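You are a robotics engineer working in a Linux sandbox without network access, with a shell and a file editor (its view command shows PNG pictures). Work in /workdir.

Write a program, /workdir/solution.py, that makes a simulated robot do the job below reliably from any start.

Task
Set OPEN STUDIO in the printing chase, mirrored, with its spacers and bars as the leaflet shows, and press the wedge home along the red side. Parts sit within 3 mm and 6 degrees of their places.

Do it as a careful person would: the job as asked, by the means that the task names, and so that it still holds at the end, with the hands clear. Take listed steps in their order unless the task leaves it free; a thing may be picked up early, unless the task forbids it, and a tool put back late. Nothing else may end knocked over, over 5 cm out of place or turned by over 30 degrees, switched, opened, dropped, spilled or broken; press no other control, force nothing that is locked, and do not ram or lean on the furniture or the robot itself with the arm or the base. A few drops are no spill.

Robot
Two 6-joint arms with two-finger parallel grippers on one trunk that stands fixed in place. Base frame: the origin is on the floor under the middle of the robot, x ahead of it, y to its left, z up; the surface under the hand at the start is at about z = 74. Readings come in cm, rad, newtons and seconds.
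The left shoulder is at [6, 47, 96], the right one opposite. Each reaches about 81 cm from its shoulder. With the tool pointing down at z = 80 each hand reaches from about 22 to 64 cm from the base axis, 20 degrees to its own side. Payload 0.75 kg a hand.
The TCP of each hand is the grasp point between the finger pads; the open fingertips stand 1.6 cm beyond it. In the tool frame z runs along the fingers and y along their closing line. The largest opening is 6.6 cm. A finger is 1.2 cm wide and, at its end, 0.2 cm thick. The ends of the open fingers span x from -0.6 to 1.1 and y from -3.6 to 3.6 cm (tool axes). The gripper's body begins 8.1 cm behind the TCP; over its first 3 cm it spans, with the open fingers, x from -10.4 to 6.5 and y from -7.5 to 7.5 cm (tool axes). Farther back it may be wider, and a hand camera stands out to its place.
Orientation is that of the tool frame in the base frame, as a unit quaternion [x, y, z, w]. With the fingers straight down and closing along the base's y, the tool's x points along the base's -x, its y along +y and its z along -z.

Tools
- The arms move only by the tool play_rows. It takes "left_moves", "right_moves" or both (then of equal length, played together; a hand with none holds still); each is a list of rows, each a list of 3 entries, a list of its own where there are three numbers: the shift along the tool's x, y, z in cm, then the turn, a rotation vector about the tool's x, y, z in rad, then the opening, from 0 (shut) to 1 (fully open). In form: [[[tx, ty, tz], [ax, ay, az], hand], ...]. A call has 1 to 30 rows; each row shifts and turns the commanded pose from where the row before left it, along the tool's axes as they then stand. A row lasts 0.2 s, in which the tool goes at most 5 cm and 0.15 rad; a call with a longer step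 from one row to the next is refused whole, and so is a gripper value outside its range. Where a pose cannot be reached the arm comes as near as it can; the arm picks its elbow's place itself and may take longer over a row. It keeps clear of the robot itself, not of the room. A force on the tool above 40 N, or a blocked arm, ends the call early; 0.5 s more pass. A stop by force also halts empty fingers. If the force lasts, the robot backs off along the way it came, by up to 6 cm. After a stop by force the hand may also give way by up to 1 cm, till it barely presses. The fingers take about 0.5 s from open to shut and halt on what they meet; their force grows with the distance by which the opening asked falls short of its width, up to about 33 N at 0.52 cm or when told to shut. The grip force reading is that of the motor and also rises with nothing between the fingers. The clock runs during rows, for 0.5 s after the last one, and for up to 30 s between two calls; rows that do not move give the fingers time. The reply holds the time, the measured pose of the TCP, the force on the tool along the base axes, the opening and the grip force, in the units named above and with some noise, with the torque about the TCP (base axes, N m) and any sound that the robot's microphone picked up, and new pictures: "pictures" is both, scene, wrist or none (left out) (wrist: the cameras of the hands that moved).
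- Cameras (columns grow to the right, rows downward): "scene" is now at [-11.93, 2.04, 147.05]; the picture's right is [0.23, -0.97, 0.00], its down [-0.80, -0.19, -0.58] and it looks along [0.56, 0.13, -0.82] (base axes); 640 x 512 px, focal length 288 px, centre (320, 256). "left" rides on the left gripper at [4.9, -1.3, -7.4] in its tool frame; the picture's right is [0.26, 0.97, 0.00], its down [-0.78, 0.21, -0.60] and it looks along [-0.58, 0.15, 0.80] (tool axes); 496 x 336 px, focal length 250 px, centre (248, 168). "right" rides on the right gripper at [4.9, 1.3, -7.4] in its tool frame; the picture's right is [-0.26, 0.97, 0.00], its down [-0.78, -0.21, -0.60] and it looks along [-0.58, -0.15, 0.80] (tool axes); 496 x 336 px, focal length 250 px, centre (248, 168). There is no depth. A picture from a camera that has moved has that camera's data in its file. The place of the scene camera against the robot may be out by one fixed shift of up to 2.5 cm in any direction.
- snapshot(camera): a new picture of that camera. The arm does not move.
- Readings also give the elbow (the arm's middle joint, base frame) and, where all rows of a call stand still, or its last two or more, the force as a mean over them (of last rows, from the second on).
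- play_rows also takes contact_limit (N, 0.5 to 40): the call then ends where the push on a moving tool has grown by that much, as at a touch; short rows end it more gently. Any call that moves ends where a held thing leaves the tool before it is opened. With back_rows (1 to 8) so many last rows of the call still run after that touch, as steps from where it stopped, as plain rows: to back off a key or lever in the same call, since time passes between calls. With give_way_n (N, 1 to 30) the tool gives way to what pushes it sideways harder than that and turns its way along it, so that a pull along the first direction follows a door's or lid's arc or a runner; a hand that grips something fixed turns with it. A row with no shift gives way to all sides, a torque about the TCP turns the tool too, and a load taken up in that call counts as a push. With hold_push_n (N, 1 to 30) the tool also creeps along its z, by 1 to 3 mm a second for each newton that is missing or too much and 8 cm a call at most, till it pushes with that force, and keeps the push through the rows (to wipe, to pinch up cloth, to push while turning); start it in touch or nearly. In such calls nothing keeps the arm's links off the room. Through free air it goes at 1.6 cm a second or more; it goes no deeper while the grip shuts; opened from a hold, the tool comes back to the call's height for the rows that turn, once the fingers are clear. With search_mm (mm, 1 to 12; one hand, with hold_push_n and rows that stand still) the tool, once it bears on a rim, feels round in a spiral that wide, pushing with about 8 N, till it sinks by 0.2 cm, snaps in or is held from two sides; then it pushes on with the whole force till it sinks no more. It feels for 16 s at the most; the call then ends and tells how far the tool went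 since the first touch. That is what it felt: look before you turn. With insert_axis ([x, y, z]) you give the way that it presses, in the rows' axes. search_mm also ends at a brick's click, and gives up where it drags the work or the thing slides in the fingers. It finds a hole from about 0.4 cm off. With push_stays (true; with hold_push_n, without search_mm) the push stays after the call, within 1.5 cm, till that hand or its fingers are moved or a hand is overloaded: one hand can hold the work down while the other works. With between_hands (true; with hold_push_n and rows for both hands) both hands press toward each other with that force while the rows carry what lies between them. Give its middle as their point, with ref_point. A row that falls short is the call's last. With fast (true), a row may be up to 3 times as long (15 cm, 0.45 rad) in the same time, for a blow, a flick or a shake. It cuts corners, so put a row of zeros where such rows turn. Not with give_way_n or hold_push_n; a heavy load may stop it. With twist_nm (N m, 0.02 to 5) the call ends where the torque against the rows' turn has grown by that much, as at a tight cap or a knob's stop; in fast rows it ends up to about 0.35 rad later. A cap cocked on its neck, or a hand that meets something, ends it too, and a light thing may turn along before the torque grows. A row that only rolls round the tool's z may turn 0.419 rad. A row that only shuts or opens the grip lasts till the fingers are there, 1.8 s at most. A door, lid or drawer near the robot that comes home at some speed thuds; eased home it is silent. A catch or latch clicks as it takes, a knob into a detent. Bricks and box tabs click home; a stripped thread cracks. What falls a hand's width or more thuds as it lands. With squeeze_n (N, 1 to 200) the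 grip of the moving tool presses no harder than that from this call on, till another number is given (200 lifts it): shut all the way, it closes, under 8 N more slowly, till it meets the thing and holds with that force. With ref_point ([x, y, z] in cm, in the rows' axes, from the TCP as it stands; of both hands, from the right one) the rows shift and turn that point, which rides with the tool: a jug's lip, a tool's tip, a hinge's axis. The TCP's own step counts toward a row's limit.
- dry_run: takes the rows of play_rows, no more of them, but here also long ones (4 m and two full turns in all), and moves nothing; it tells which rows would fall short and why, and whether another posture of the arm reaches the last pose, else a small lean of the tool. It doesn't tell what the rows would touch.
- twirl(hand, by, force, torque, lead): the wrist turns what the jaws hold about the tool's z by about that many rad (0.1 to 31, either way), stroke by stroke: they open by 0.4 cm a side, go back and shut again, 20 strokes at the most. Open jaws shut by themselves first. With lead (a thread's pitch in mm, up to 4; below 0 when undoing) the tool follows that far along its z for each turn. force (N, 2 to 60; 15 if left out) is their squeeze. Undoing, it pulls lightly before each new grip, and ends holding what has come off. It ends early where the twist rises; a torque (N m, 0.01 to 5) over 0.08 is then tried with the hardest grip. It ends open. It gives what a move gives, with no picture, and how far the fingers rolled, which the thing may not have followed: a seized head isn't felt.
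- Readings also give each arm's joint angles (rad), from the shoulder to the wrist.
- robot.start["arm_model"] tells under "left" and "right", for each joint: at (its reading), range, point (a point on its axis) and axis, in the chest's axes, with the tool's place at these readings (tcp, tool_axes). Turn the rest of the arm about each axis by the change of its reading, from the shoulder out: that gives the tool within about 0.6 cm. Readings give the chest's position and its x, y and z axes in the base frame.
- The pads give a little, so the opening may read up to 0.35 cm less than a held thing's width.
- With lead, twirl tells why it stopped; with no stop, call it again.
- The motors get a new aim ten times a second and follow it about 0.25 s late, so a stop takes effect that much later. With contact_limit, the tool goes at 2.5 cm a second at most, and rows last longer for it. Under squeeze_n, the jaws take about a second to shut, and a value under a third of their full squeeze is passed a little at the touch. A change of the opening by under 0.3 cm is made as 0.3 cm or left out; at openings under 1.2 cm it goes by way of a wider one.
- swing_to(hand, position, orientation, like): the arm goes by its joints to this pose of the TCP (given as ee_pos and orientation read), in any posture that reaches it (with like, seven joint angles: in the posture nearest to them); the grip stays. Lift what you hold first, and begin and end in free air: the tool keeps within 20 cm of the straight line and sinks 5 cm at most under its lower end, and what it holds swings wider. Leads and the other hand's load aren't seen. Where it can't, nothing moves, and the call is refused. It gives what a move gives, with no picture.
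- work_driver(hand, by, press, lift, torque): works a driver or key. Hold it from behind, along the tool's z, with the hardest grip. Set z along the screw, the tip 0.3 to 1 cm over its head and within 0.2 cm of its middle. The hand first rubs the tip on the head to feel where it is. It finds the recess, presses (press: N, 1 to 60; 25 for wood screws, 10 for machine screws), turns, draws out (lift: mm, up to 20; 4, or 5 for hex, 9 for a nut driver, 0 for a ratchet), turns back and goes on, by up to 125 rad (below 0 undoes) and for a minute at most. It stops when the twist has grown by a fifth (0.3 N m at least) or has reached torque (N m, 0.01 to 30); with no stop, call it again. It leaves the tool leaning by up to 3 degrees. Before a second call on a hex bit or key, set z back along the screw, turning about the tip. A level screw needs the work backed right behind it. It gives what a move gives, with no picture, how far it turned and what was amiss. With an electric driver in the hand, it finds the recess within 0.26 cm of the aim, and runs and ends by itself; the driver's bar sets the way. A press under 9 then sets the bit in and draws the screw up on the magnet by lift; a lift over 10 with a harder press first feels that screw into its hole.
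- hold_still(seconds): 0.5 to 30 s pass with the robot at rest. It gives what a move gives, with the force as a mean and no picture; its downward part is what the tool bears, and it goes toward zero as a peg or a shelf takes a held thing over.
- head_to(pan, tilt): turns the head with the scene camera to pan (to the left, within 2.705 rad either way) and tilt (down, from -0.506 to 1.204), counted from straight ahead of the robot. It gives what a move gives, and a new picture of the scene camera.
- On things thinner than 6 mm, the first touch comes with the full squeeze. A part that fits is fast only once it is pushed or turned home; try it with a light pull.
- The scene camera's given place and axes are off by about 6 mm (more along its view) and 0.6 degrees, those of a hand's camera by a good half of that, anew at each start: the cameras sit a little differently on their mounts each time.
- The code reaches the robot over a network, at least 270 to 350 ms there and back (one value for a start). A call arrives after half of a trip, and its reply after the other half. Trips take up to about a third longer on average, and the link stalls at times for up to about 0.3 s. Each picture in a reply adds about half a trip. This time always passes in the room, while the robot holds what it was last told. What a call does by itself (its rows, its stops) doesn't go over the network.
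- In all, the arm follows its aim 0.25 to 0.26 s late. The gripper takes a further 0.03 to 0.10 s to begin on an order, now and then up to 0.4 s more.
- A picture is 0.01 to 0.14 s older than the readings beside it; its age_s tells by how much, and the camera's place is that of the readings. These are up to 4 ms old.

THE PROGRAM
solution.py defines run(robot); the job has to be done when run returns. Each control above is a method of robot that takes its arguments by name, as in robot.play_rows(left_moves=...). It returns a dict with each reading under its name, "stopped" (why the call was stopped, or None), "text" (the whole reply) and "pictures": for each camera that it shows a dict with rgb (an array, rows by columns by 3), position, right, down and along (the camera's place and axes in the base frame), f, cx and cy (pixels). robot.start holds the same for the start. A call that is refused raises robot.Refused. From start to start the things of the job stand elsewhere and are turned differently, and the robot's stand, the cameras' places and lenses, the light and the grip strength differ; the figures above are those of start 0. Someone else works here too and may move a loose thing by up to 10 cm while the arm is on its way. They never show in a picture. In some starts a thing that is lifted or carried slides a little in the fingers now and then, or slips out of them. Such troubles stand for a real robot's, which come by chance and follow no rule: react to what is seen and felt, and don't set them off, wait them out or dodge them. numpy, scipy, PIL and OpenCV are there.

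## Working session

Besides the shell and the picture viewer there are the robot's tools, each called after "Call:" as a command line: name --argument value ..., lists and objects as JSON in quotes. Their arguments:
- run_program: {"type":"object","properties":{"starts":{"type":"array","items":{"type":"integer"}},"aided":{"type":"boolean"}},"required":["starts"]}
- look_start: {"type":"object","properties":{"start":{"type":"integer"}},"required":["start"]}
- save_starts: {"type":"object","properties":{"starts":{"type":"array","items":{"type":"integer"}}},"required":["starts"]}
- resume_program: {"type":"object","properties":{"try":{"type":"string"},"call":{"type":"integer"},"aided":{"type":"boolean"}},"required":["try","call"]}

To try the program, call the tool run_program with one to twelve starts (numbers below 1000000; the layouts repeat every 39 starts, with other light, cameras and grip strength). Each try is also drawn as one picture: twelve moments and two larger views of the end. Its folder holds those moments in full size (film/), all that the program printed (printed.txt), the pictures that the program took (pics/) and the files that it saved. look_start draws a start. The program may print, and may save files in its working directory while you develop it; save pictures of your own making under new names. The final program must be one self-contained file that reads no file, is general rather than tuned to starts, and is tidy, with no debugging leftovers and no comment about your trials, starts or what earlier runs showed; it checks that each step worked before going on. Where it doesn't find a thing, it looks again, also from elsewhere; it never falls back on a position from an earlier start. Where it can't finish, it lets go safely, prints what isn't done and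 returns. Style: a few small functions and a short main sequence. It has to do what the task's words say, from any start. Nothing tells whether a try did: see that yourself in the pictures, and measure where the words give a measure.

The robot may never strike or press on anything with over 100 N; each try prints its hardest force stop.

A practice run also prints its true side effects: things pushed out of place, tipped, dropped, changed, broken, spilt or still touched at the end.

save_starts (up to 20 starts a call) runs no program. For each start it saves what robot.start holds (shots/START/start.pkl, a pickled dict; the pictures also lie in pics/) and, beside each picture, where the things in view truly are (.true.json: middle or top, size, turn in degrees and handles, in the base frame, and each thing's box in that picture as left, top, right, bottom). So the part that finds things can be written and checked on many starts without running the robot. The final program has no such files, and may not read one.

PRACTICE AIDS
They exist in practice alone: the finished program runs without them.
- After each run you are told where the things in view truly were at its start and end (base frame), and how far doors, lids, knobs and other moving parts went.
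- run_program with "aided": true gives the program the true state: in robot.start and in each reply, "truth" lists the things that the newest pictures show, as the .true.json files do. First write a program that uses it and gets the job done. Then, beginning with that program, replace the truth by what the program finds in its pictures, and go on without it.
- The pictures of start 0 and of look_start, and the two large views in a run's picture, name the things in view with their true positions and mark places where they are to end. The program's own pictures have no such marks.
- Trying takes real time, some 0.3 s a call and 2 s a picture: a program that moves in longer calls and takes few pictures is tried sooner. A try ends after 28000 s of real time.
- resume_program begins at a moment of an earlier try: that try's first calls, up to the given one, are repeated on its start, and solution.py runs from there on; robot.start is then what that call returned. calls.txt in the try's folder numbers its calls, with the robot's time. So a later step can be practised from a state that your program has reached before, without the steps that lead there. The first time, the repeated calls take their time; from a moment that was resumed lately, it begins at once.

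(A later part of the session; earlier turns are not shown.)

```bash
cd /workdir && export OMP_NUM_THREADS=1 && cat > e060.txt <<'E'
353: 51.9 4.6 74.8 -89; 55.8 10.6 75.2 91; 56.0 1.0 75.6 -89; 56.0 3.5 75.6 -89; 55.9 5.8 75.6 -89; 55.9 8.2 75.6 91; 56.1 -1.3 75.2 91; 48.3 4.6 75.2 -89; 51.0 -1.2 75.6 91; 50.9 1.1 75.6 -89; 50.9 3.5 75.6 -89; 50.8 6.0 75.6 -89; 50.8 8.0 75.6 91; 50.7 10.0 75.6 -89; 53.4 4.6 75.2 91; 46.7 4.5 75.8 -89
354: 51.6 -6.2 74.8 -90; 55.7 -0.3 75.2 -90; 50.6 -0.8 75.6 90; 55.7 -7.4 75.6 -90; 55.7 -5.1 75.6 -90; 55.7 -2.7 75.6 90; 55.7 -12.2 75.2 90; 48.0 -6.2 75.2 -90; 50.6 -12.0 75.6 90; 50.6 -9.7 75.6 -90; 50.6 -7.3 75.6 -90; 50.6 -4.7 75.6 -90; 50.6 -2.8 75.6 -90; 55.7 -9.9 75.6 -90; 53.1 -6.3 75.2 90; 46.5 -6.2 75.8 90
355: 51.9 4.6 74.8 -88; 56.2 -1.2 75.2 92; 56.1 1.1 75.6 -88; 56.0 3.6 75.6 -88; 55.9 5.9 75.6 -88; 55.8 8.3 75.6 92; 55.8 10.7 75.2 92; 48.3 4.4 75.2 -88; 51.1 -1.2 75.6 92; 51.0 1.0 75.6 -88; 50.9 3.4 75.6 -88; 50.8 6.0 75.6 -88; 50.8 7.9 75.6 92; 50.7 9.9 75.6 92; 53.4 4.6 75.2 -88; 46.8 4.4 75.8 -88
356: 51.8 4.2 74.8 -90; 55.9 -1.7 75.2 91; 50.7 9.6 75.6 -89; 55.8 3.1 75.6 -89; 55.8 5.4 75.6 -89; 55.8 7.8 75.6 -89; 55.8 10.2 75.2 91; 48.2 4.3 75.2 91; 50.8 -1.5 75.6 91; 50.8 0.7 75.6 -89; 50.7 3.1 75.6 -89; 50.7 5.7 75.6 -89; 50.7 7.6 75.6 91; 55.9 0.6 75.6 91; 53.3 4.3 75.2 -89; 46.6 4.2 75.8 -89
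357: 51.8 -0.7 74.8 -88; 56.0 -6.5 75.2 92; 50.5 4.7 75.6 -88; 55.9 -1.7 75.6 -88; 55.8 0.5 75.6 -88; 55.7 3.0 75.6 92; 55.6 5.4 75.2 -88; 48.2 -0.8 75.2 -88; 50.9 -6.5 75.6 92; 50.9 -4.2 75.6 -88; 50.8 -1.8 75.6 -88; 50.7 0.7 75.6 -88; 50.6 2.7 75.6 -88; 56.0 -4.3 75.6 -88; 53.3 -0.7 75.2 -88; 46.6 -0.9 75.8 92
358: 51.8 10.0 74.8 -88; 56.0 4.2 75.2 92; 50.6 15.4 75.6 92; 55.9 9.0 75.6 -88; 55.8 11.3 75.6 -88; 55.7 13.7 75.6 -88; 55.7 16.1 75.2 92; 53.3 10.1 75.2 -88; 50.9 4.3 75.6 92; 50.8 6.5 75.6 -88; 50.8 8.9 75.6 -88; 50.7 11.5 75.6 -88; 50.6 13.4 75.6 92; 55.9 6.5 75.6 -88; 48.2 9.9 75.2 92; 46.6 9.9 75.8 -88
359: 41.3 -6.5 74.8 -93; 45.7 -0.8 75.2 87; 40.6 -1.1 75.6 -93; 45.3 -7.9 75.6 -93; 45.4 -5.7 75.6 -93; 45.6 -3.2 75.6 -93; 45.0 -12.7 75.2 87; 37.7 -6.3 75.2 -93; 39.9 -12.2 75.6 87; 40.1 -10.0 75.6 -93; 40.2 -7.6 75.6 -93; 40.3 -5.0 75.6 -93; 40.5 -3.1 75.6 -93; 45.2 -10.5 75.6 -93; 42.8 -6.6 75.2 87; 36.2 -6.2 75.8 87
360: 56.8 4.2 74.8 -89; 60.9 -1.8 75.2 90; 55.7 9.6 75.6 90; 60.8 3.1 75.6 -90; 60.8 5.3 75.6 -90; 60.8 7.8 75.6 -90; 60.8 10.2 75.2 90; 53.2 4.2 75.2 -90; 55.8 -1.6 75.6 90; 55.8 0.7 75.6 -90; 55.7 3.1 75.6 -90; 55.7 5.6 75.6 -90; 55.7 7.6 75.6 90; 60.9 0.5 75.6 -90; 58.3 4.2 75.2 -90; 51.6 4.1 75.8 -90
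361: 51.7 14.0 74.8 -89; 55.8 8.1 75.2 -89; 50.6 19.4 75.6 91; 55.8 12.9 75.6 -89; 55.8 15.2 75.6 -89; 55.7 17.6 75.6 -89; 55.7 20.0 75.2 91; 48.1 13.9 75.2 91; 50.7 8.3 75.6 -89; 50.7 10.5 75.6 -89; 50.7 12.9 75.6 -89; 50.7 15.5 75.6 -89; 50.6 17.4 75.6 -89; 55.8 10.4 75.6 91; 53.2 14.0 75.2 -89; 46.6 14.0 75.8 -89
362: 56.6 4.0 74.8 -90; 60.7 -1.9 75.2 -90; 55.5 9.4 75.6 90; 60.7 2.9 75.6 -90; 60.7 5.2 75.6 -90; 60.6 7.6 75.6 -90; 60.6 10.0 75.2 -90; 53.0 4.0 75.2 -90; 55.6 -1.7 75.6 90; 55.6 0.5 75.6 -90; 55.6 2.9 75.6 -90; 55.6 5.5 75.6 -90; 55.5 7.4 75.6 -90; 60.7 0.4 75.6 -90; 58.1 4.0 75.2 -90; 51.5 4.0 75.8 -90
363: 51.6 3.5 74.8 -89; 55.5 9.6 75.2 -89; 50.4 9.0 75.6 91; 55.6 2.5 75.6 -89; 55.6 4.8 75.6 -89; 55.6 7.2 75.6 -89; 55.7 -2.4 75.2 -89; 48.0 3.5 75.2 -89; 50.6 -2.2 75.6 91; 50.6 0.1 75.6 -89; 50.5 2.5 75.6 -89; 50.5 5.0 75.6 -89; 50.5 7.0 75.6 91; 55.7 0.0 75.6 -89; 53.1 3.6 75.2 -89; 46.4 3.4 75.8 -89
365: 51.5 -6.4 74.8 -90; 55.5 -12.3 75.2 90; 50.5 -1.0 75.6 -90; 55.6 -7.5 75.6 -90; 55.6 -5.3 75.6 -90; 55.6 -2.8 75.6 -90; 55.6 -0.5 75.2 -90; 47.9 -6.3 75.2 90; 50.4 -12.1 75.6 -90; 50.5 -9.9 75.6 -90; 50.5 -7.5 75.6 -90; 50.5 -4.9 75.6 -90; 50.5 -3.0 75.6 90; 55.6 -10.1 75.6 -90; 53.0 -6.4 75.2 90; 46.4 -6.3 75.8 90
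E
python3 measure.py e060.txt
cat > ends.py <<'E'
import glob,cv2,numpy as np,sys
ims=[]
for d in sorted(glob.glob(f'/workdir/runs/{sys.argv[1]}_start*')):
    f=sorted(glob.glob(d+'/pics/*.png'),key=lambda f:int(f.split('/')[-1].split('_')[0]))[-1]
    im=cv2.imread(f);im=cv2.resize(im,(372,252));cv2.putText(im,d[-3:],(4,16),0,.6,(0,255,255),2);ims.append(im)
cv2.imwrite(f'/workdir/v/end{sys.argv[1]}.png',np.vstack([np.hstack(ims[i:i+4]) for i in range(0,12,4)]))
E
python3 ends.py 060
```

```text
353 slots 15 worst shift (np.float64(0.11), 'O', [0.03, -0.11]) turn 0 z 0.05
354 slots 15 worst shift (np.float64(0.11), 'bar', [0.1, -0.05]) turn 0 z 0.05
355 slots 15 worst shift (np.float64(0.12), 'U', [0.11, -0.04]) turn 0 z 0.05
356 slots 15 worst shift (np.float64(0.14), 'spacer', [-0.1, -0.1]) turn 1.0 z 0.05
357 slots 15 worst shift (np.float64(0.12), 'S', [0.07, -0.1]) turn 0 z 0.05
358 slots 15 worst shift (np.float64(0.13), 'wedge', [-0.08, -0.1]) turn 0 z 0.05
359 slots 15 worst shift (np.float64(0.14), 'O', [0.14, 0.0]) turn 0 z 0.05
360 slots 15 worst shift (np.float64(0.2), 'spacer', [0.17, -0.11]) turn 1.0 z 0.05
361 slots 15 worst shift (np.float64(0.13), 'spacer', [0.07, -0.1]) turn 0 z 0.05
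362 slots 15 worst shift (np.float64(0.14), 'spacer', [-0.1, -0.1]) turn 0 z 0.05
363 slots 15 worst shift (np.float64(0.16), 'spacer', [-0.13, -0.09]) turn 0 z 0.05
365 slots 15 worst shift (np.float64(0.11), 'bar', [-0.1, -0.05]) turn 0 z 0.05
```

View /workdir/v/end060.png

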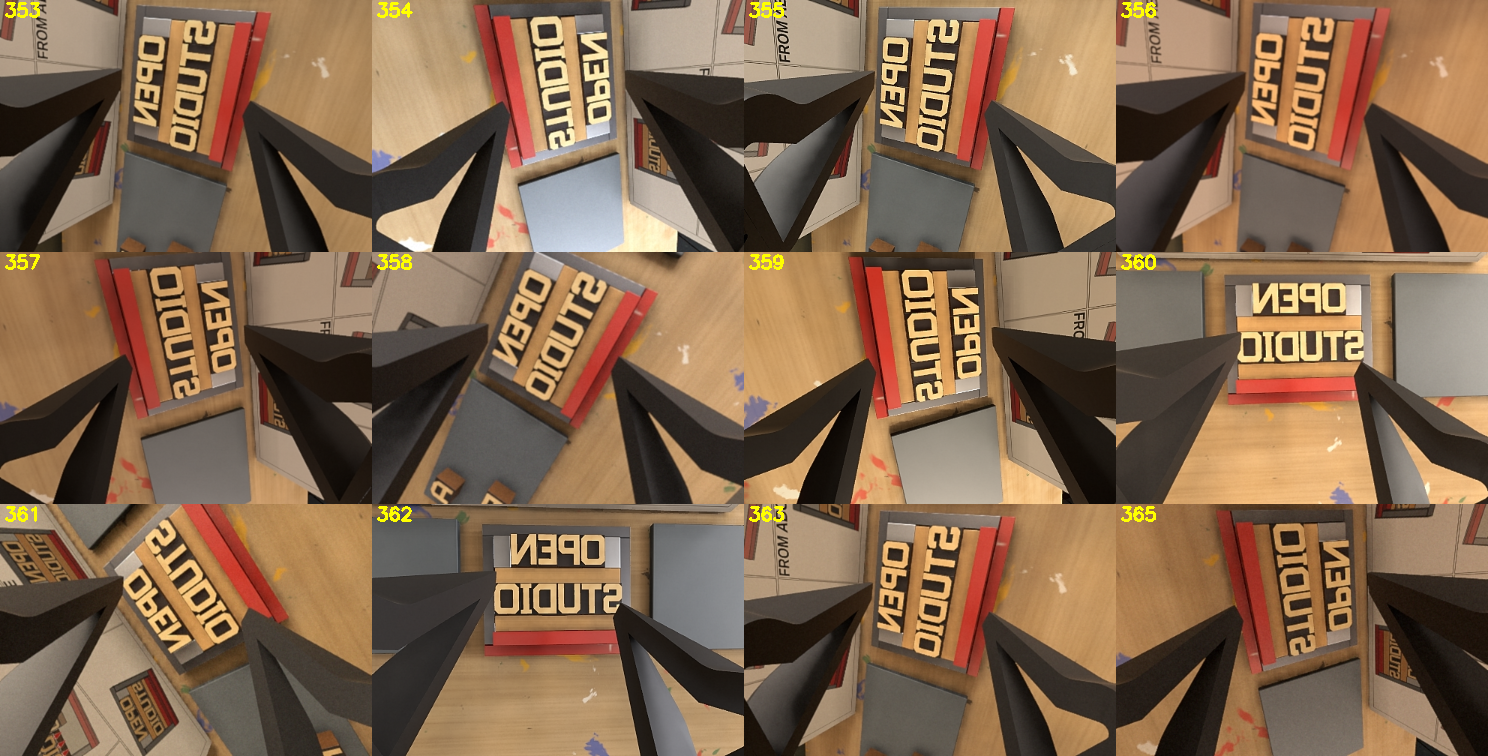

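Call:
run_program --starts '[341,342,343,344,345,346,347,348,349,350,351,352]'

```text
start 341: the program ran to its end; ended at 1594 s after 714 calls; force stops 0; side effects: none; picture: runs/061_start341/film.png
truly, at the start (base frame, cm): printing chase middle [57.2, 4.0, 74.8], turned -90.0 degrees; metal spacer middle [51.2, -11.7, 75.6], turned 0.0 degrees; letter o block middle [59.3, 16.8, 76.0], turned -89.0 degrees; letter p block middle [50.3, 16.5, 76.0], turned -71.0 degrees; letter e block middle [60.9, 20.5, 76.0], turned -90.0 degrees; letter n block middle [49.6, 38.2, 75.7], turned -118.0 degrees; metal spacer middle [46.0, -13.2, 74.8], turned 67.0 degrees; spacing bar middle [63.4, -15.7, 75.6], turned -90.0 degrees; letter s block middle [39.9, 23.6, 75.2], turned -57.0 degrees; letter t block middle [70.3, 29.6, 75.2], turned -103.0 degrees; letter u block middle [53.5, 24.2, 76.0], turned -90.0 degrees; letter d block middle [53.3, 44.0, 75.2], turned 71.0 degrees; letter i block middle [60.7, 24.9, 76.0], turned -33.0 degrees; letter o block middle [47.7, 24.1, 75.2], turned -25.0 degrees; spacing bar middle [59.3, -15.7, 75.6], turned -90.0 degrees; locking wedge middle [55.3, -15.7, 76.1], turned -90.0 degrees
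truly, at the end (base frame, cm): printing chase middle [56.8, 4.4, 74.8], turned -90.0 degrees; metal spacer middle [60.8, 10.3, 75.2], turned 90.0 degrees; letter o block middle [55.7, 9.8, 75.6], turned -90.0 degrees; letter p block middle [60.9, 3.3, 75.6], turned -90.0 degrees; letter e block middle [60.8, 5.5, 75.6], turned -90.0 degrees; letter n block middle [60.8, 8.0, 75.6], turned -90.0 degrees; metal spacer middle [60.9, -1.6, 75.2], turned 90.0 degrees; spacing bar middle [53.2, 4.4, 75.2], turned -90.0 degrees; letter s block middle [55.8, -1.4, 75.6], turned 90.0 degrees; letter t block middle [55.8, 0.9, 75.6], turned -90.0 degrees; letter u block middle [55.8, 3.3, 75.6], turned -90.0 degrees; letter d block middle [55.7, 5.8, 75.6], turned -90.0 degrees; letter i block middle [55.7, 7.8, 75.6], turned -90.0 degrees; letter o block middle [60.9, 0.7, 75.6], turned 90.0 degrees; spacing bar middle [58.3, 4.3, 75.2], turned -90.0 degrees; locking wedge middle [51.7, 4.3, 75.8], turned -90.0 degrees
Trying again to set the bar, part 14 of 15: the right arm was stopped: stopped in row 4 (right hand): the held thing left the tool; the commanded pose is now the measured one.

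start 342: the program ran to its end; ended at 1400 s after 592 calls; force stops 0; side effects: none; picture: runs/061_start342/film.png
truly, at the start (base frame, cm): printing chase middle [52.1, 4.6, 74.8], turned -90.0 degrees; metal spacer middle [45.2, -12.4, 75.6], turned 143.0 degrees; letter o block middle [62.5, 30.0, 75.2], turned 4.0 degrees; letter p block middle [38.1, 7.4, 75.2], turned -39.0 degrees; letter e block middle [55.9, 20.5, 76.0], turned -90.0 degrees; letter n block middle [58.9, 40.9, 75.2], turned -86.0 degrees; metal spacer middle [40.8, -24.5, 74.8], turned -102.0 degrees; spacing bar middle [58.4, -15.7, 75.6], turned -90.0 degrees; letter s block middle [34.6, 21.0, 75.2], turned 18.0 degrees; letter t block middle [55.9, 16.9, 76.0], turned -90.0 degrees; letter u block middle [48.5, 24.2, 76.0], turned -90.0 degrees; letter d block middle [40.0, 40.8, 75.2], turned -71.0 degrees; letter i block middle [57.4, 26.6, 76.0], turned -19.0 degrees; letter o block middle [42.7, 20.6, 75.6], turned 140.0 degrees; spacing bar middle [54.3, -15.7, 75.6], turned -90.0 degrees; locking wedge middle [50.3, -15.7, 76.1], turned -90.0 degrees
truly, at the end (base frame, cm): printing chase middle [51.7, 4.8, 74.8], turned -89.0 degrees; metal spacer middle [55.9, -1.0, 75.2], turned -89.0 degrees; letter o block middle [50.6, 10.2, 75.6], turned -89.0 degrees; letter p block middle [55.8, 3.8, 75.6], turned -89.0 degrees; letter e block middle [55.8, 6.0, 75.6], turned -89.0 degrees; letter n block middle [55.7, 8.5, 75.6], turned 91.0 degrees; metal spacer middle [55.7, 10.9, 75.2], turned 91.0 degrees; spacing bar middle [48.1, 4.8, 75.2], turned -89.0 degrees; letter s block middle [50.8, -0.9, 75.6], turned -89.0 degrees; letter t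 block middle [50.8, 1.3, 75.6], turned -89.0 degrees; letter u block middle [50.7, 3.7, 75.6], turned -89.0 degrees; letter d block middle [50.7, 6.3, 75.6], turned -89.0 degrees; letter i block middle [50.6, 8.2, 75.6], turned -89.0 degrees; letter o block middle [55.9, 1.2, 75.6], turned -89.0 degrees; spacing bar middle [53.2, 4.9, 75.2], turned -89.0 degrees; locking wedge middle [46.6, 4.7, 75.8], turned -89.0 degrees

start 343: the program ran to its end; ended at 1611 s after 691 calls; force stops 0; side effects: none; picture: runs/061_start343/film.png
truly, at the start (base frame, cm): printing chase middle [57.4, 9.0, 74.8], turned -88.0 degrees; metal spacer middle [51.2, -6.7, 75.6], turned 0.0 degrees; letter o block middle [71.0, 38.2, 75.2], turned 131.0 degrees; letter p block middle [41.8, 16.2, 75.2], turned -58.0 degrees; letter e block middle [62.7, 31.9, 76.0], turned -84.0 degrees; letter n block middle [44.3, 42.9, 75.2], turned 172.0 degrees; metal spacer middle [44.9, -14.5, 74.8], turned -99.0 degrees; spacing bar middle [63.4, -10.7, 75.6], turned -90.0 degrees; letter s block middle [41.1, 24.2, 75.2], turned -88.0 degrees; letter t block middle [60.9, 21.8, 76.0], turned -90.0 degrees; letter u block middle [53.5, 29.2, 76.0], turned -90.0 degrees; letter d block middle [60.8, 46.7, 75.2], turned -22.0 degrees; letter i block middle [60.9, 28.6, 76.0], turned -90.0 degrees; letter o block middle [53.5, 25.5, 76.0], turned -90.0 degrees; spacing bar middle [59.3, -10.7, 75.6], turned -90.0 degrees; locking wedge middle [45.4, -19.8, 75.2], turned -179.0 degrees
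truly, at the end (base frame, cm): printing chase middle [56.8, 9.5, 74.8], turned -88.0 degrees; metal spacer middle [60.7, 15.6, 75.2], turned 92.0 degrees; letter o block middle [55.6, 14.8, 75.6], turned 92.0 degrees; letter p block middle [60.9, 8.5, 75.6], turned -88.0 degrees; letter e block middle [60.9, 10.7, 75.6], turned -88.0 degrees; letter n block middle [60.8, 13.2, 75.6], turned -88.0 degrees; metal spacer middle [61.1, 3.7, 75.2], turned -88.0 degrees; spacing bar middle [53.2, 9.3, 75.2], turned -88.0 degrees; letter s block middle [56.0, 3.7, 75.6], turned 92.0 degrees; letter t block middle [55.9, 6.0, 75.6], turned -88.0 degrees; letter u block middle [55.8, 8.4, 75.6], turned -88.0 degrees; letter d block middle [55.7, 10.9, 75.6], turned -88.0 degrees; letter i block middle [55.7, 12.8, 75.6], turned -88.0 degrees; letter o block middle [61.0, 5.9, 75.6], turned -88.0 degrees; spacing bar middle [58.3, 9.5, 75.2], turned -88.0 degrees; locking wedge middle [51.7, 9.3, 75.8], turned -88.0 degrees

start 344: the program ran to its end; ended at 1530 s after 658 calls; force stops 0; side effects: none; picture: runs/061_start344/film.png
truly, at the start (base frame, cm): printing chase middle [52.2, 4.0, 74.8], turned -90.0 degrees; metal spacer middle [48.6, -9.7, 75.6], turned 119.0 degrees; letter o block middle [55.9, 27.0, 76.0], turned -90.0 degrees; letter p block middle [48.5, 16.9, 76.0], turned -90.0 degrees; letter e block middle [61.9, 28.3, 75.2], turned 7.0 degrees; letter n block middle [49.9, 38.8, 75.6], turned -12.0 degrees; metal spacer middle [42.0, -23.5, 74.8], turned 41.0 degrees; spacing bar middle [58.4, -15.7, 75.6], turned -90.0 degrees; letter s block middle [34.6, 21.8, 75.2], turned -159.0 degrees; letter t block middle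 [55.9, 16.8, 76.0], turned -90.0 degrees; letter u block middle [48.5, 24.2, 76.0], turned -90.0 degrees; letter d block middle [39.7, 42.5, 75.2], turned 85.0 degrees; letter i block middle [65.6, 32.9, 75.2], turned 112.0 degrees; letter o block middle [48.5, 20.5, 76.0], turned -90.0 degrees; spacing bar middle [54.3, -15.7, 75.6], turned -90.0 degrees; locking wedge middle [39.6, -19.1, 75.2], turned 2.0 degrees
truly, at the end (base frame, cm): printing chase middle [51.7, 3.9, 74.8], turned -89.0 degrees; metal spacer middle [55.7, 9.9, 75.2], turned 91.0 degrees; letter o block middle [50.7, 9.3, 75.6], turned 91.0 degrees; letter p block middle [55.8, 2.9, 75.6], turned -89.0 degrees; letter e block middle [55.8, 5.1, 75.6], turned -89.0 degrees; letter n block middle [55.8, 7.6, 75.6], turned 91.0 degrees; metal spacer middle [55.9, -2.0, 75.2], turned 91.0 degrees; spacing bar middle [48.2, 4.0, 75.2], turned -89.0 degrees; letter s block middle [50.8, -1.8, 75.6], turned 91.0 degrees; letter t block middle [50.7, 0.4, 75.6], turned -89.0 degrees; letter u block middle [50.7, 2.8, 75.6], turned -89.0 degrees; letter d block middle [50.7, 5.4, 75.6], turned -89.0 degrees; letter i block middle [50.7, 7.3, 75.6], turned 91.0 degrees; letter o block middle [55.8, 0.3, 75.6], turned -89.0 degrees; spacing bar middle [53.3, 3.9, 75.2], turned -89.0 degrees; locking wedge middle [46.6, 3.9, 75.8], turned -89.0 degrees
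Trying again to set the spacer, part 1 of 15: the spacer is not where it was.

start 345: the program ran to its end; ended at 1445 s after 636 calls; force stops 0; side effects: none; picture: runs/061_start345/film.png
truly, at the start (base frame, cm): printing chase middle [42.2, -1.5, 74.8], turned -92.0 degrees; metal spacer middle [33.7, -16.7, 75.4], turned -87.0 degrees; letter o block middle [45.4, 20.4, 76.0], turned 117.0 degrees; letter p block middle [38.5, 11.9, 76.0], turned -90.0 degrees; letter e block middle [43.8, 13.1, 76.0], turned -167.0 degrees; letter n block middle [40.6, 36.4, 75.2], turned -6.0 degrees; metal spacer middle [30.9, -23.5, 74.8], turned 49.0 degrees; spacing bar middle [48.4, -20.7, 75.6], turned -90.0 degrees; letter s block middle [38.5, 26.7, 76.0], turned -90.0 degrees; letter t block middle [51.2, 24.1, 75.2], turned -171.0 degrees; letter u block middle [38.7, 16.4, 76.0], turned 57.0 degrees; letter d block middle [32.1, 37.0, 75.2], turned -55.0 degrees; letter i block middle [55.8, 23.5, 75.2], turned -178.0 degrees; letter o block middle [32.7, 16.1, 75.6], turned -38.0 degrees; spacing bar middle [44.3, -20.7, 75.6], turned -90.0 degrees; locking wedge middle [40.9, -27.1, 75.5], turned -95.0 degrees
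truly, at the end (base frame, cm): printing chase middle [41.4, -1.9, 74.8], turned -92.0 degrees; metal spacer middle [45.7, 3.8, 75.2], turned 88.0 degrees; letter o block middle [40.6, 3.6, 75.6], turned -92.0 degrees; letter p block middle [45.4, -3.2, 75.6], turned -92.0 degrees; letter e block middle [45.5, -1.0, 75.6], turned -92.0 degrees; letter n block middle [45.6, 1.5, 75.6], turned 88.0 degrees; metal spacer middle [45.2, -8.0, 75.2], turned -92.0 degrees; spacing bar middle [37.8, -1.7, 75.2], turned -92.0 degrees; letter s block middle [40.1, -7.6, 75.6], turned 88.0 degrees; letter t block middle [40.2, -5.3, 75.6], turned -92.0 degrees; letter u block middle [40.3, -2.9, 75.6], turned -92.0 degrees; letter d block middle [40.4, -0.4, 75.6], turned -92.0 degrees; letter i block middle [40.5, 1.6, 75.6], turned 88.0 degrees; letter o block middle [45.3, -5.8, 75.6], turned 88.0 degrees; spacing bar middle [42.9, -2.0, 75.2], turned 88.0 degrees; locking wedge middle [36.2, -1.7, 75.8], turned -92.0 degrees

start 346: the program ran to its end; ended at 1454 s after 656 calls; force stops 0; side effects: none; picture: runs/061_start346/film.png
truly, at the start (base frame, cm): printing chase middle [52.2, 4.0, 74.8], turned -90.0 degrees; metal spacer middle [43.7, -10.6, 75.4], turned 68.0 degrees; letter o block middle [64.6, 31.5, 75.2], turned -99.0 degrees; letter p block middle [40.8, 17.0, 75.2], turned -94.0 degrees; letter e block middle [55.9, 20.5, 76.0], turned -90.0 degrees; letter n block middle [56.6, 43.2, 75.2], turned 145.0 degrees; metal spacer middle [39.7, -23.4, 74.8], turned 40.0 degrees; spacing bar middle [58.4, -15.7, 75.6], turned -90.0 degrees; letter s block middle [33.7, 29.5, 75.2], turned -74.0 degrees; letter t block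 middle [57.5, 16.6, 76.0], turned 90.0 degrees; letter u block middle [48.5, 21.1, 76.0], turned -36.0 degrees; letter d block middle [39.3, 38.0, 75.2], turned 82.0 degrees; letter i block middle [62.8, 27.2, 75.2], turned 92.0 degrees; letter o block middle [42.1, 21.6, 75.2], turned 70.0 degrees; spacing bar middle [54.3, -15.7, 75.6], turned -90.0 degrees; locking wedge middle [50.3, -15.7, 76.1], turned -90.0 degrees
truly, at the end (base frame, cm): printing chase middle [51.5, 4.0, 74.8], turned -90.0 degrees; metal spacer middle [55.6, 10.0, 75.2], turned -90.0 degrees; letter o block middle [50.5, 9.4, 75.6], turned 90.0 degrees; letter p block middle [55.6, 2.9, 75.6], turned -90.0 degrees; letter e block middle [55.6, 5.1, 75.6], turned -90.0 degrees; letter n block middle [55.6, 7.6, 75.6], turned -90.0 degrees; metal spacer middle [55.6, -2.0, 75.2], turned -90.0 degrees; spacing bar middle [48.0, 4.1, 75.2], turned -90.0 degrees; letter s block middle [50.5, -1.7, 75.6], turned 90.0 degrees; letter t block middle [50.5, 0.5, 75.6], turned -90.0 degrees; letter u block middle [50.5, 2.9, 75.6], turned -90.0 degrees; letter d block middle [50.5, 5.5, 75.6], turned -90.0 degrees; letter i block middle [50.5, 7.4, 75.6], turned 90.0 degrees; letter o block middle [55.6, 0.3, 75.6], turned 90.0 degrees; spacing bar middle [53.1, 4.0, 75.2], turned -90.0 degrees; locking wedge middle [46.4, 4.0, 75.8], turned -90.0 degrees

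start 347: the program ran to its end; ended at 1675 s after 756 calls; force stops 0; side effects: none; picture: runs/061_start347/film.png
truly, at the start (base frame, cm): printing chase middle [52.6, 4.9, 74.8], turned -91.0 degrees; metal spacer middle [46.1, -7.7, 75.6], turned -31.0 degrees; letter o block middle [65.8, 27.0, 75.2], turned 86.0 degrees; letter p block middle [36.9, 17.5, 75.2], turned 71.0 degrees; letter e block middle [55.9, 20.5, 76.0], turned -90.0 degrees; letter n block middle [42.8, 32.3, 75.6], turned 105.0 degrees; metal spacer middle [48.9, -25.4, 74.8], turned -87.0 degrees; spacing bar middle [58.4, -15.7, 75.6], turned -90.0 degrees; letter s block middle [48.5, 31.7, 76.0], turned -90.0 degrees; letter t block middle [55.9, 16.8, 76.0], turned -90.0 degrees; letter u block middle [42.9, 19.7, 75.6], turned 77.0 degrees; letter d block middle [55.6, 42.0, 75.2], turned -4.0 degrees; letter i block middle [66.6, 33.3, 75.2], turned -55.0 degrees; letter o block middle [48.5, 20.5, 76.0], turned -90.0 degrees; spacing bar middle [53.9, -12.5, 75.6], turned -84.0 degrees; locking wedge middle [39.8, -22.1, 74.7], turned 65.0 degrees
truly, at the end (base frame, cm): printing chase middle [52.0, 4.9, 74.8], turned -90.0 degrees; metal spacer middle [56.0, -1.0, 75.2], turned 90.0 degrees; letter o block middle [51.0, 10.4, 75.6], turned -90.0 degrees; letter p block middle [56.0, 3.8, 75.6], turned -90.0 degrees; letter e block middle [56.1, 6.0, 75.6], turned -90.0 degrees; letter n block middle [56.1, 8.5, 75.6], turned -90.0 degrees; metal spacer middle [56.1, 10.9, 75.2], turned 90.0 degrees; spacing bar middle [48.4, 4.9, 75.2], turned -90.0 degrees; letter s block middle [50.9, -0.8, 75.6], turned 90.0 degrees; letter t block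 middle [50.9, 1.5, 75.6], turned -90.0 degrees; letter u block middle [50.9, 3.9, 75.6], turned -90.0 degrees; letter d block middle [51.0, 6.4, 75.6], turned -90.0 degrees; letter i block middle [51.0, 8.4, 75.6], turned -90.0 degrees; letter o block middle [56.0, 1.2, 75.6], turned 90.0 degrees; spacing bar middle [53.5, 4.9, 75.2], turned -90.0 degrees; locking wedge middle [46.9, 5.0, 75.8], turned -90.0 degrees
Trying again to set the U, part 10 of 15: the left hand has met something.
Trying again to set the wedge, part 15 of 15: the left hand has met something.

start 348: the program ran to its end; ended at 1599 s after 701 calls; force stops 0; side effects: none; picture: runs/061_start348/film.png
truly, at the start (base frame, cm): printing chase middle [57.2, 4.0, 74.8], turned -90.0 degrees; metal spacer middle [50.5, -10.3, 75.6], turned 15.0 degrees; letter o block middle [66.4, 30.5, 75.6], turned -57.0 degrees; letter p block middle [41.8, 15.4, 75.2], turned 86.0 degrees; letter e block middle [73.1, 30.4, 75.2], turned -49.0 degrees; letter n block middle [44.3, 41.1, 75.2], turned 43.0 degrees; metal spacer middle [45.8, -17.5, 74.8], turned -55.0 degrees; spacing bar middle [63.4, -15.7, 75.6], turned -90.0 degrees; letter s block middle [37.9, 23.6, 75.2], turned -107.0 degrees; letter t block middle [60.9, 16.8, 76.0], turned -90.0 degrees; letter u block middle [53.5, 24.2, 76.0], turned -90.0 degrees; letter d block middle [63.8, 38.5, 75.6], turned 74.0 degrees; letter i block middle [58.4, 21.5, 76.0], turned 156.0 degrees; letter o block middle [53.5, 20.5, 76.0], turned -90.0 degrees; spacing bar middle [59.3, -15.7, 75.6], turned -90.0 degrees; locking wedge middle [55.3, -15.7, 76.1], turned -90.0 degrees
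truly, at the end (base frame, cm): printing chase middle [57.0, 4.0, 74.8], turned -90.0 degrees; metal spacer middle [61.1, 10.0, 75.2], turned 90.0 degrees; letter o block middle [56.0, 9.5, 75.6], turned -90.0 degrees; letter p block middle [61.1, 2.9, 75.6], turned -90.0 degrees; letter e block middle [61.1, 5.2, 75.6], turned -90.0 degrees; letter n block middle [61.1, 7.6, 75.6], turned -90.0 degrees; metal spacer middle [61.1, -1.9, 75.2], turned -90.0 degrees; spacing bar middle [53.4, 4.1, 75.2], turned -90.0 degrees; letter s block middle [56.0, -1.7, 75.6], turned 90.0 degrees; letter t block middle [56.0, 0.6, 75.6], turned -90.0 degrees; letter u block middle [56.0, 3.0, 75.6], turned -90.0 degrees; letter d block middle [56.0, 5.5, 75.6], turned -90.0 degrees; letter i block middle [56.0, 7.5, 75.6], turned 90.0 degrees; letter o block middle [61.1, 0.4, 75.6], turned -90.0 degrees; spacing bar middle [58.5, 4.0, 75.2], turned -90.0 degrees; locking wedge middle [51.9, 4.0, 75.8], turned -90.0 degrees
Trying again to set the spacer, part 1 of 15: the spacer is not where it was.

start 349: the program ran to its end; ended at 1400 s after 606 calls; force stops 0; side effects: none; picture: runs/061_start349/film.png
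truly, at the start (base frame, cm): printing chase middle [42.2, 9.0, 74.8], turned -90.0 degrees; metal spacer middle [39.5, -6.0, 75.6], turned -15.0 degrees; letter o block middle [53.2, 36.2, 75.2], turned -174.0 degrees; letter p block middle [29.3, 22.3, 75.2], turned 38.0 degrees; letter e block middle [45.9, 25.5, 76.0], turned -90.0 degrees; letter n block middle [33.0, 39.2, 75.6], turned 16.0 degrees; metal spacer middle [36.2, -11.6, 75.6], turned 175.0 degrees; spacing bar middle [48.4, -10.7, 75.6], turned -90.0 degrees; letter s block middle [27.7, 34.1, 75.2], turned 148.0 degrees; letter t block middle [47.8, 32.0, 76.0], turned 88.0 degrees; letter u block middle [38.5, 29.2, 76.0], turned -90.0 degrees; letter d block middle [43.5, 48.4, 75.2], turned -79.0 degrees; letter i block middle [45.9, 28.6, 76.0], turned -90.0 degrees; letter o block middle [32.6, 33.3, 75.5], turned 68.0 degrees; spacing bar middle [44.3, -10.7, 75.6], turned -90.0 degrees; locking wedge middle [41.2, -16.4, 75.5], turned 88.0 degrees
truly, at the end (base frame, cm): printing chase middle [41.7, 9.1, 74.8], turned -89.0 degrees; metal spacer middle [45.8, 3.2, 75.2], turned -89.0 degrees; letter o block middle [40.6, 14.5, 75.6], turned 91.0 degrees; letter p block middle [45.8, 8.0, 75.6], turned -89.0 degrees; letter e block middle [45.7, 10.3, 75.6], turned -89.0 degrees; letter n block middle [45.7, 12.7, 75.6], turned 91.0 degrees; metal spacer middle [45.7, 15.1, 75.2], turned -89.0 degrees; spacing bar middle [43.2, 9.1, 75.2], turned -89.0 degrees; letter s block middle [40.7, 3.3, 75.6], turned -89.0 degrees; letter t block middle [40.7, 5.6, 75.6], turned -89.0 degrees; letter u block middle [40.7, 8.0, 75.6], turned -89.0 degrees; letter d block middle [40.6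, 10.5, 75.6], turned -89.0 degrees; letter i block middle [40.6, 12.5, 75.6], turned 91.0 degrees; letter o block middle [45.8, 5.5, 75.6], turned -89.0 degrees; spacing bar middle [38.1, 9.0, 75.2], turned -89.0 degrees; locking wedge middle [36.6, 9.0, 75.8], turned -89.0 degrees

start 350: the program ran to its end; ended at 1466 s after 662 calls; force stops 0; side effects: none; picture: runs/061_start350/film.png
truly, at the start (base frame, cm): printing chase middle [47.2, 4.0, 74.8], turned -90.0 degrees; metal spacer middle [41.2, -11.7, 75.6], turned 0.0 degrees; letter o block middle [50.9, 27.0, 76.0], turned -90.0 degrees; letter p block middle [43.5, 16.9, 76.0], turned -90.0 degrees; letter e block middle [50.9, 20.5, 76.0], turned -90.0 degrees; letter n block middle [44.8, 41.3, 75.2], turned 14.0 degrees; metal spacer middle [34.8, -13.5, 74.8], turned 9.0 degrees; spacing bar middle [53.4, -15.7, 75.6], turned -90.0 degrees; letter s block middle [31.2, 28.2, 75.2], turned 167.0 degrees; letter t block middle [61.5, 30.3, 75.2], turned 75.0 degrees; letter u block middle [43.5, 24.2, 76.0], turned -90.0 degrees; letter d block middle [41.3, 34.1, 76.0], turned -33.0 degrees; letter i block middle [50.1, 16.8, 76.0], turned -99.0 degrees; letter o block middle [43.5, 20.5, 76.0], turned -90.0 degrees; spacing bar middle [49.3, -15.7, 75.6], turned -90.0 degrees; locking wedge middle [41.3, -25.6, 75.0], turned 0.0 degrees
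truly, at the end (base frame, cm): printing chase middle [46.8, 4.1, 74.8], turned -90.0 degrees; metal spacer middle [50.8, -1.8, 75.2], turned 90.0 degrees; letter o block middle [45.7, 9.5, 75.6], turned 90.0 degrees; letter p block middle [50.8, 3.0, 75.6], turned -90.0 degrees; letter e block middle [50.8, 5.2, 75.6], turned -90.0 degrees; letter n block middle [50.8, 7.7, 75.6], turned -90.0 degrees; metal spacer middle [50.8, 10.1, 75.2], turned -90.0 degrees; spacing bar middle [43.2, 4.2, 75.2], turned -90.0 degrees; letter s block middle [45.7, -1.7, 75.6], turned -90.0 degrees; letter t block middle [45.7, 0.6, 75.6], turned -90.0 degrees; letter u block middle [45.7, 3.0, 75.6], turned -90.0 degrees; letter d block middle [45.7, 5.6, 75.6], turned -90.0 degrees; letter i block middle [45.7, 7.5, 75.6], turned 90.0 degrees; letter o block middle [50.8, 0.4, 75.6], turned 90.0 degrees; spacing bar middle [48.3, 4.1, 75.2], turned -90.0 degrees; locking wedge middle [41.6, 4.1, 75.8], turned 90.0 degrees
Trying again to set the T, part 9 of 15: the left hand has met something.
Trying again to set the wedge, part 15 of 15: the wedge was out of sight.

start 351: the program ran to its end; ended at 1450 s after 612 calls; force stops 0; side effects: none; picture: runs/061_start351/film.png
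truly, at the start (base frame, cm): printing chase middle [52.2, 4.0, 74.8], turned -90.0 degrees; metal spacer middle [46.2, -11.7, 75.6], turned 0.0 degrees; letter o block middle [55.9, 27.0, 76.0], turned -90.0 degrees; letter p block middle [39.8, 17.9, 75.2], turned 123.0 degrees; letter e block middle [55.9, 20.5, 76.0], turned -90.0 degrees; letter n block middle [43.5, 36.7, 75.6], turned 96.0 degrees; metal spacer middle [42.8, -19.7, 74.9], turned 58.0 degrees; spacing bar middle [58.4, -15.7, 75.6], turned -90.0 degrees; letter s block middle [36.4, 30.4, 75.2], turned -32.0 degrees; letter t block middle [66.3, 28.6, 75.2], turned 96.0 degrees; letter u block middle [48.5, 24.2, 76.0], turned -90.0 degrees; letter d block middle [53.8, 43.2, 75.2], turned 140.0 degrees; letter i block middle [55.9, 23.6, 76.0], turned -90.0 degrees; letter o block middle [48.5, 20.5, 76.0], turned -90.0 degrees; spacing bar middle [54.3, -15.7, 75.6], turned -90.0 degrees; locking wedge middle [50.3, -15.7, 76.1], turned -90.0 degrees
truly, at the end (base frame, cm): printing chase middle [51.8, 3.5, 74.8], turned -90.0 degrees; metal spacer middle [55.8, -2.5, 75.2], turned 90.0 degrees; letter o block middle [50.8, 8.9, 75.6], turned 90.0 degrees; letter p block middle [55.8, 2.3, 75.6], turned -90.0 degrees; letter e block middle [55.9, 4.6, 75.6], turned -90.0 degrees; letter n block middle [55.9, 7.0, 75.6], turned 90.0 degrees; metal spacer middle [55.9, 9.4, 75.2], turned -90.0 degrees; spacing bar middle [48.2, 3.6, 75.2], turned -90.0 degrees; letter s block middle [50.7, -2.2, 75.6], turned 90.0 degrees; letter t block middle [50.7, 0.0, 75.6], turned -90.0 degrees; letter u block middle [50.7, 2.4, 75.6], turned -90.0 degrees; letter d block middle [50.8, 5.0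, 75.6], turned -90.0 degrees; letter i block middle [50.8, 6.9, 75.6], turned -90.0 degrees; letter o block middle [55.8, -0.2, 75.6], turned 90.0 degrees; spacing bar middle [53.3, 3.5, 75.2], turned -90.0 degrees; locking wedge middle [46.6, 3.5, 75.8], turned -90.0 degrees

start 352: the program ran to its end; ended at 1669 s after 735 calls; force stops 0; side effects: none; picture: runs/061_start352/film.png
truly, at the start (base frame, cm): printing chase middle [52.2, 14.0, 74.8], turned -90.0 degrees; metal spacer middle [46.2, -1.7, 75.6], turned 0.0 degrees; letter o block middle [55.9, 37.0, 76.0], turned -90.0 degrees; letter p block middle [50.6, 25.5, 76.0], turned 92.0 degrees; letter e block middle [66.7, 41.9, 75.2], turned 27.0 degrees; letter n block middle [43.7, 51.7, 75.2], turned -68.0 degrees; metal spacer middle [41.0, -13.1, 74.8], turned -35.0 degrees; spacing bar middle [58.4, -5.7, 75.6], turned -90.0 degrees; letter s block middle [33.1, 30.4, 75.2], turned -123.0 degrees; letter t block middle [55.9, 26.8, 76.0], turned -90.0 degrees; letter u block middle [42.7, 29.6, 75.2], turned -23.0 degrees; letter d block middle [55.9, 45.4, 76.0], turned -90.0 degrees; letter i block middle [55.9, 33.6, 76.0], turned -90.0 degrees; letter o block middle [48.5, 30.5, 76.0], turned -90.0 degrees; spacing bar middle [54.3, -5.7, 75.6], turned -90.0 degrees; locking wedge middle [45.0, -7.3, 75.5], turned -179.0 degrees
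truly, at the end (base frame, cm): printing chase middle [51.7, 14.3, 74.8], turned -89.0 degrees; metal spacer middle [55.8, 8.4, 75.2], turned -90.0 degrees; letter o block middle [55.8, 10.7, 75.6], turned 90.0 degrees; letter p block middle [55.8, 13.2, 75.6], turned -90.0 degrees; letter e block middle [55.7, 15.5, 75.6], turned -90.0 degrees; letter n block middle [55.7, 18.0, 75.6], turned 90.0 degrees; metal spacer middle [55.7, 20.3, 75.2], turned 90.0 degrees; spacing bar middle [48.1, 14.2, 75.2], turned 90.0 degrees; letter s block middle [50.7, 8.6, 75.6], turned 90.0 degrees; letter t block middle [50.7, 10.8, 75.6], turned -90.0 degrees; letter u block middle [50.7, 13.2, 75.6], turned -90.0 degrees; letter d block middle [50.6, 15.8, 75.6], turned -90.0 degrees; letter i block middle [50.6, 17.7, 75.6], turned 90.0 degrees; letter o block middle [50.6, 19.7, 75.6], turned 90.0 degrees; spacing bar middle [53.2, 14.3, 75.2], turned -90.0 degrees; locking wedge middle [46.5, 14.3, 75.8], turned -90.0 degrees
Trying again to set the E, part 4 of 15: no room for the fingers beside the E.
```

```bash
cd /workdir && export OMP_NUM_THREADS=1 && cat > e061.txt <<'E'
341: 56.8 4.4 74.8 -90; 60.8 10.3 75.2 90; 55.7 9.8 75.6 -90; 60.9 3.3 75.6 -90; 60.8 5.5 75.6 -90; 60.8 8.0 75.6 -90; 60.9 -1.6 75.2 90; 53.2 4.4 75.2 -90; 55.8 -1.4 75.6 90; 55.8 0.9 75.6 -90; 55.8 3.3 75.6 -90; 55.7 5.8 75.6 -90; 55.7 7.8 75.6 -90; 60.9 0.7 75.6 90; 58.3 4.3 75.2 -90; 51.7 4.3 75.8 -90
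342: 51.7 4.8 74.8 -89; 55.9 -1.0 75.2 -89; 50.6 10.2 75.6 -89; 55.8 3.8 75.6 -89; 55.8 6.0 75.6 -89; 55.7 8.5 75.6 91; 55.7 10.9 75.2 91; 48.1 4.8 75.2 -89; 50.8 -0.9 75.6 -89; 50.8 1.3 75.6 -89; 50.7 3.7 75.6 -89; 50.7 6.3 75.6 -89; 50.6 8.2 75.6 -89; 55.9 1.2 75.6 -89; 53.2 4.9 75.2 -89; 46.6 4.7 75.8 -89
343: 56.8 9.5 74.8 -88; 60.7 15.6 75.2 92; 55.6 14.8 75.6 92; 60.9 8.5 75.6 -88; 60.9 10.7 75.6 -88; 60.8 13.2 75.6 -88; 61.1 3.7 75.2 -88; 53.2 9.3 75.2 -88; 56.0 3.7 75.6 92; 55.9 6.0 75.6 -88; 55.8 8.4 75.6 -88; 55.7 10.9 75.6 -88; 55.7 12.8 75.6 -88; 61.0 5.9 75.6 -88; 58.3 9.5 75.2 -88; 51.7 9.3 75.8 -88
344: 51.7 3.9 74.8 -89; 55.7 9.9 75.2 91; 50.7 9.3 75.6 91; 55.8 2.9 75.6 -89; 55.8 5.1 75.6 -89; 55.8 7.6 75.6 91; 55.9 -2.0 75.2 91; 48.2 4.0 75.2 -89; 50.8 -1.8 75.6 91; 50.7 0.4 75.6 -89; 50.7 2.8 75.6 -89; 50.7 5.4 75.6 -89; 50.7 7.3 75.6 91; 55.8 0.3 75.6 -89; 53.3 3.9 75.2 -89; 46.6 3.9 75.8 -89
345: 41.4 -1.9 74.8 -92; 45.7 3.8 75.2 88; 40.6 3.6 75.6 -92; 45.4 -3.2 75.6 -92; 45.5 -1.0 75.6 -92; 45.6 1.5 75.6 88; 45.2 -8.0 75.2 -92; 37.8 -1.7 75.2 -92; 40.1 -7.6 75.6 88; 40.2 -5.3 75.6 -92; 40.3 -2.9 75.6 -92; 40.4 -0.4 75.6 -92; 40.5 1.6 75.6 88; 45.3 -5.8 75.6 88; 42.9 -2.0 75.2 88; 36.2 -1.7 75.8 -92
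346: 51.5 4.0 74.8 -90; 55.6 10.0 75.2 -90; 50.5 9.4 75.6 90; 55.6 2.9 75.6 -90; 55.6 5.1 75.6 -90; 55.6 7.6 75.6 -90; 55.6 -2.0 75.2 -90; 48.0 4.1 75.2 -90; 50.5 -1.7 75.6 90; 50.5 0.5 75.6 -90; 50.5 2.9 75.6 -90; 50.5 5.5 75.6 -90; 50.5 7.4 75.6 90; 55.6 0.3 75.6 90; 53.1 4.0 75.2 -90; 46.4 4.0 75.8 -90
347: 52.0 4.9 74.8 -90; 56.0 -1.0 75.2 90; 51.0 10.4 75.6 -90; 56.0 3.8 75.6 -90; 56.1 6.0 75.6 -90; 56.1 8.5 75.6 -90; 56.1 10.9 75.2 90; 48.4 4.9 75.2 -90; 50.9 -0.8 75.6 90; 50.9 1.5 75.6 -90; 50.9 3.9 75.6 -90; 51.0 6.4 75.6 -90; 51.0 8.4 75.6 -90; 56.0 1.2 75.6 90; 53.5 4.9 75.2 -90; 46.9 5.0 75.8 -90
348: 57.0 4.0 74.8 -90; 61.1 10.0 75.2 90; 56.0 9.5 75.6 -90; 61.1 2.9 75.6 -90; 61.1 5.2 75.6 -90; 61.1 7.6 75.6 -90; 61.1 -1.9 75.2 -90; 53.4 4.1 75.2 -90; 56.0 -1.7 75.6 90; 56.0 0.6 75.6 -90; 56.0 3.0 75.6 -90; 56.0 5.5 75.6 -90; 56.0 7.5 75.6 90; 61.1 0.4 75.6 -90; 58.5 4.0 75.2 -90; 51.9 4.0 75.8 -90
349: 41.7 9.1 74.8 -89; 45.8 3.2 75.2 -89; 40.6 14.5 75.6 91; 45.8 8.0 75.6 -89; 45.7 10.3 75.6 -89; 45.7 12.7 75.6 91; 45.7 15.1 75.2 -89; 43.2 9.1 75.2 -89; 40.7 3.3 75.6 -89; 40.7 5.6 75.6 -89; 40.7 8.0 75.6 -89; 40.6 10.5 75.6 -89; 40.6 12.5 75.6 91; 45.8 5.5 75.6 -89; 38.1 9.0 75.2 -89; 36.6 9.0 75.8 -89
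350: 46.8 4.1 74.8 -90; 50.8 -1.8 75.2 90; 45.7 9.5 75.6 90; 50.8 3.0 75.6 -90; 50.8 5.2 75.6 -90; 50.8 7.7 75.6 -90; 50.8 10.1 75.2 -90; 43.2 4.2 75.2 -90; 45.7 -1.7 75.6 -90; 45.7 0.6 75.6 -90; 45.7 3.0 75.6 -90; 45.7 5.6 75.6 -90; 45.7 7.5 75.6 90; 50.8 0.4 75.6 90; 48.3 4.1 75.2 -90; 41.6 4.1 75.8 90
351: 51.8 3.5 74.8 -90; 55.8 -2.5 75.2 90; 50.8 8.9 75.6 90; 55.8 2.3 75.6 -90; 55.9 4.6 75.6 -90; 55.9 7.0 75.6 90; 55.9 9.4 75.2 -90; 48.2 3.6 75.2 -90; 50.7 -2.2 75.6 90; 50.7 0.0 75.6 -90; 50.7 2.4 75.6 -90; 50.8 5.0 75.6 -90; 50.8 6.9 75.6 -90; 55.8 -0.2 75.6 90; 53.3 3.5 75.2 -90; 46.6 3.5 75.8 -90
352: 51.7 14.3 74.8 -89; 55.8 8.4 75.2 -90; 55.8 10.7 75.6 90; 55.8 13.2 75.6 -90; 55.7 15.5 75.6 -90; 55.7 18.0 75.6 90; 55.7 20.3 75.2 90; 48.1 14.2 75.2 90; 50.7 8.6 75.6 90; 50.7 10.8 75.6 -90; 50.7 13.2 75.6 -90; 50.6 15.8 75.6 -90; 50.6 17.7 75.6 90; 50.6 19.7 75.6 90; 53.2 14.3 75.2 -90; 46.5 14.3 75.8 -90
E
python3 measure.py e061.txt; python3 ends.py 061
cmp solution.py final_060.py && cmp solution.py runs/061_start341/solution.py && echo same
grep -n -E "note\(|checkpoint|truth|open\(|pickle|imread|imwrite|\bstart [0-9]|trial|TODO|debug" solution.py; grep -n "^import\|^from\|print(" solution.py; sed -n 1,20p solution.py
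```

```text
341 slots 15 worst shift (np.float64(0.14), 'D', [0.1, -0.1]) turn 0 z 0.05
342 slots 15 worst shift (np.float64(0.13), 'spacer', [-0.13, 0.01]) turn 0 z 0.05
343 slots 15 worst shift (np.float64(0.11), 'O', [0.11, -0.01]) turn 0 z 0.05
344 slots 15 worst shift (np.float64(0.17), 'bar', [-0.16, 0.05]) turn 0 z 0.05
345 slots 15 worst shift (np.float64(0.13), 'O', [0.11, -0.07]) turn 0 z 0.05
346 slots 15 worst shift (np.float64(0.11), 'bar', [-0.1, 0.05]) turn 0 z 0.05
347 slots 15 worst shift (np.float64(0.11), 'U', [-0.05, -0.1]) turn 0 z 0.05
348 slots 15 worst shift (np.float64(0.11), 'bar', [-0.1, -0.05]) turn 0 z 0.05
349 slots 15 worst shift (np.float64(0.13), 'spacer', [0.07, -0.1]) turn 0 z 0.05
350 slots 15 worst shift (np.float64(0.14), 'spacer', [-0.1, -0.1]) turn 0 z 0.05
351 slots 15 worst shift (np.float64(0.14), 'spacer', [0.1, -0.1]) turn 0 z 0.05
352 slots 15 worst shift (np.float64(0.13), 'wedge', [-0.09, -0.1]) turn 1.0 z 0.05
same
1381:        trials = [[fit(picture, FINGERTIPS, UPRIGHT, spread, search=False, start=start) for picture in self.samples]
1383:        matches = max(trials, key=lambda matches: sum(match.score for match in matches))
6:import contextlib
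7:import functools
8:import itertools
9:import operator
10:import re
11:from dataclasses import dataclass
13:import cv2
14:import numpy as np
15:from scipy.spatial.transform import Rotation
2029:            print(f"Trying again to {aim}: {trouble}.")
2336:            print(f"Not done: {trouble}.")
"""Set OPEN STUDIO in a printing chase with two arms and their hand cameras.

Lengths are in cm, angles in rad, and poses are 4x4 matrices in the base frame.  In the frame
of a part as it sits in the chase, x runs along the row, y away from the red side and z up.
"""
import contextlib
import functools
import itertools
import operator
import re
from dataclasses import dataclass

import cv2
import numpy as np
from scipy.spatial.transform import Rotation

inv, norm, rad = np.linalg.inv, np.linalg.norm, np.radians
X, Y, Z = np.eye(3)
RANDOM = np.random.default_rng(0)
BY_COST, FIRST = operator.attrgetter("cost"), operator.itemgetter(0)
```

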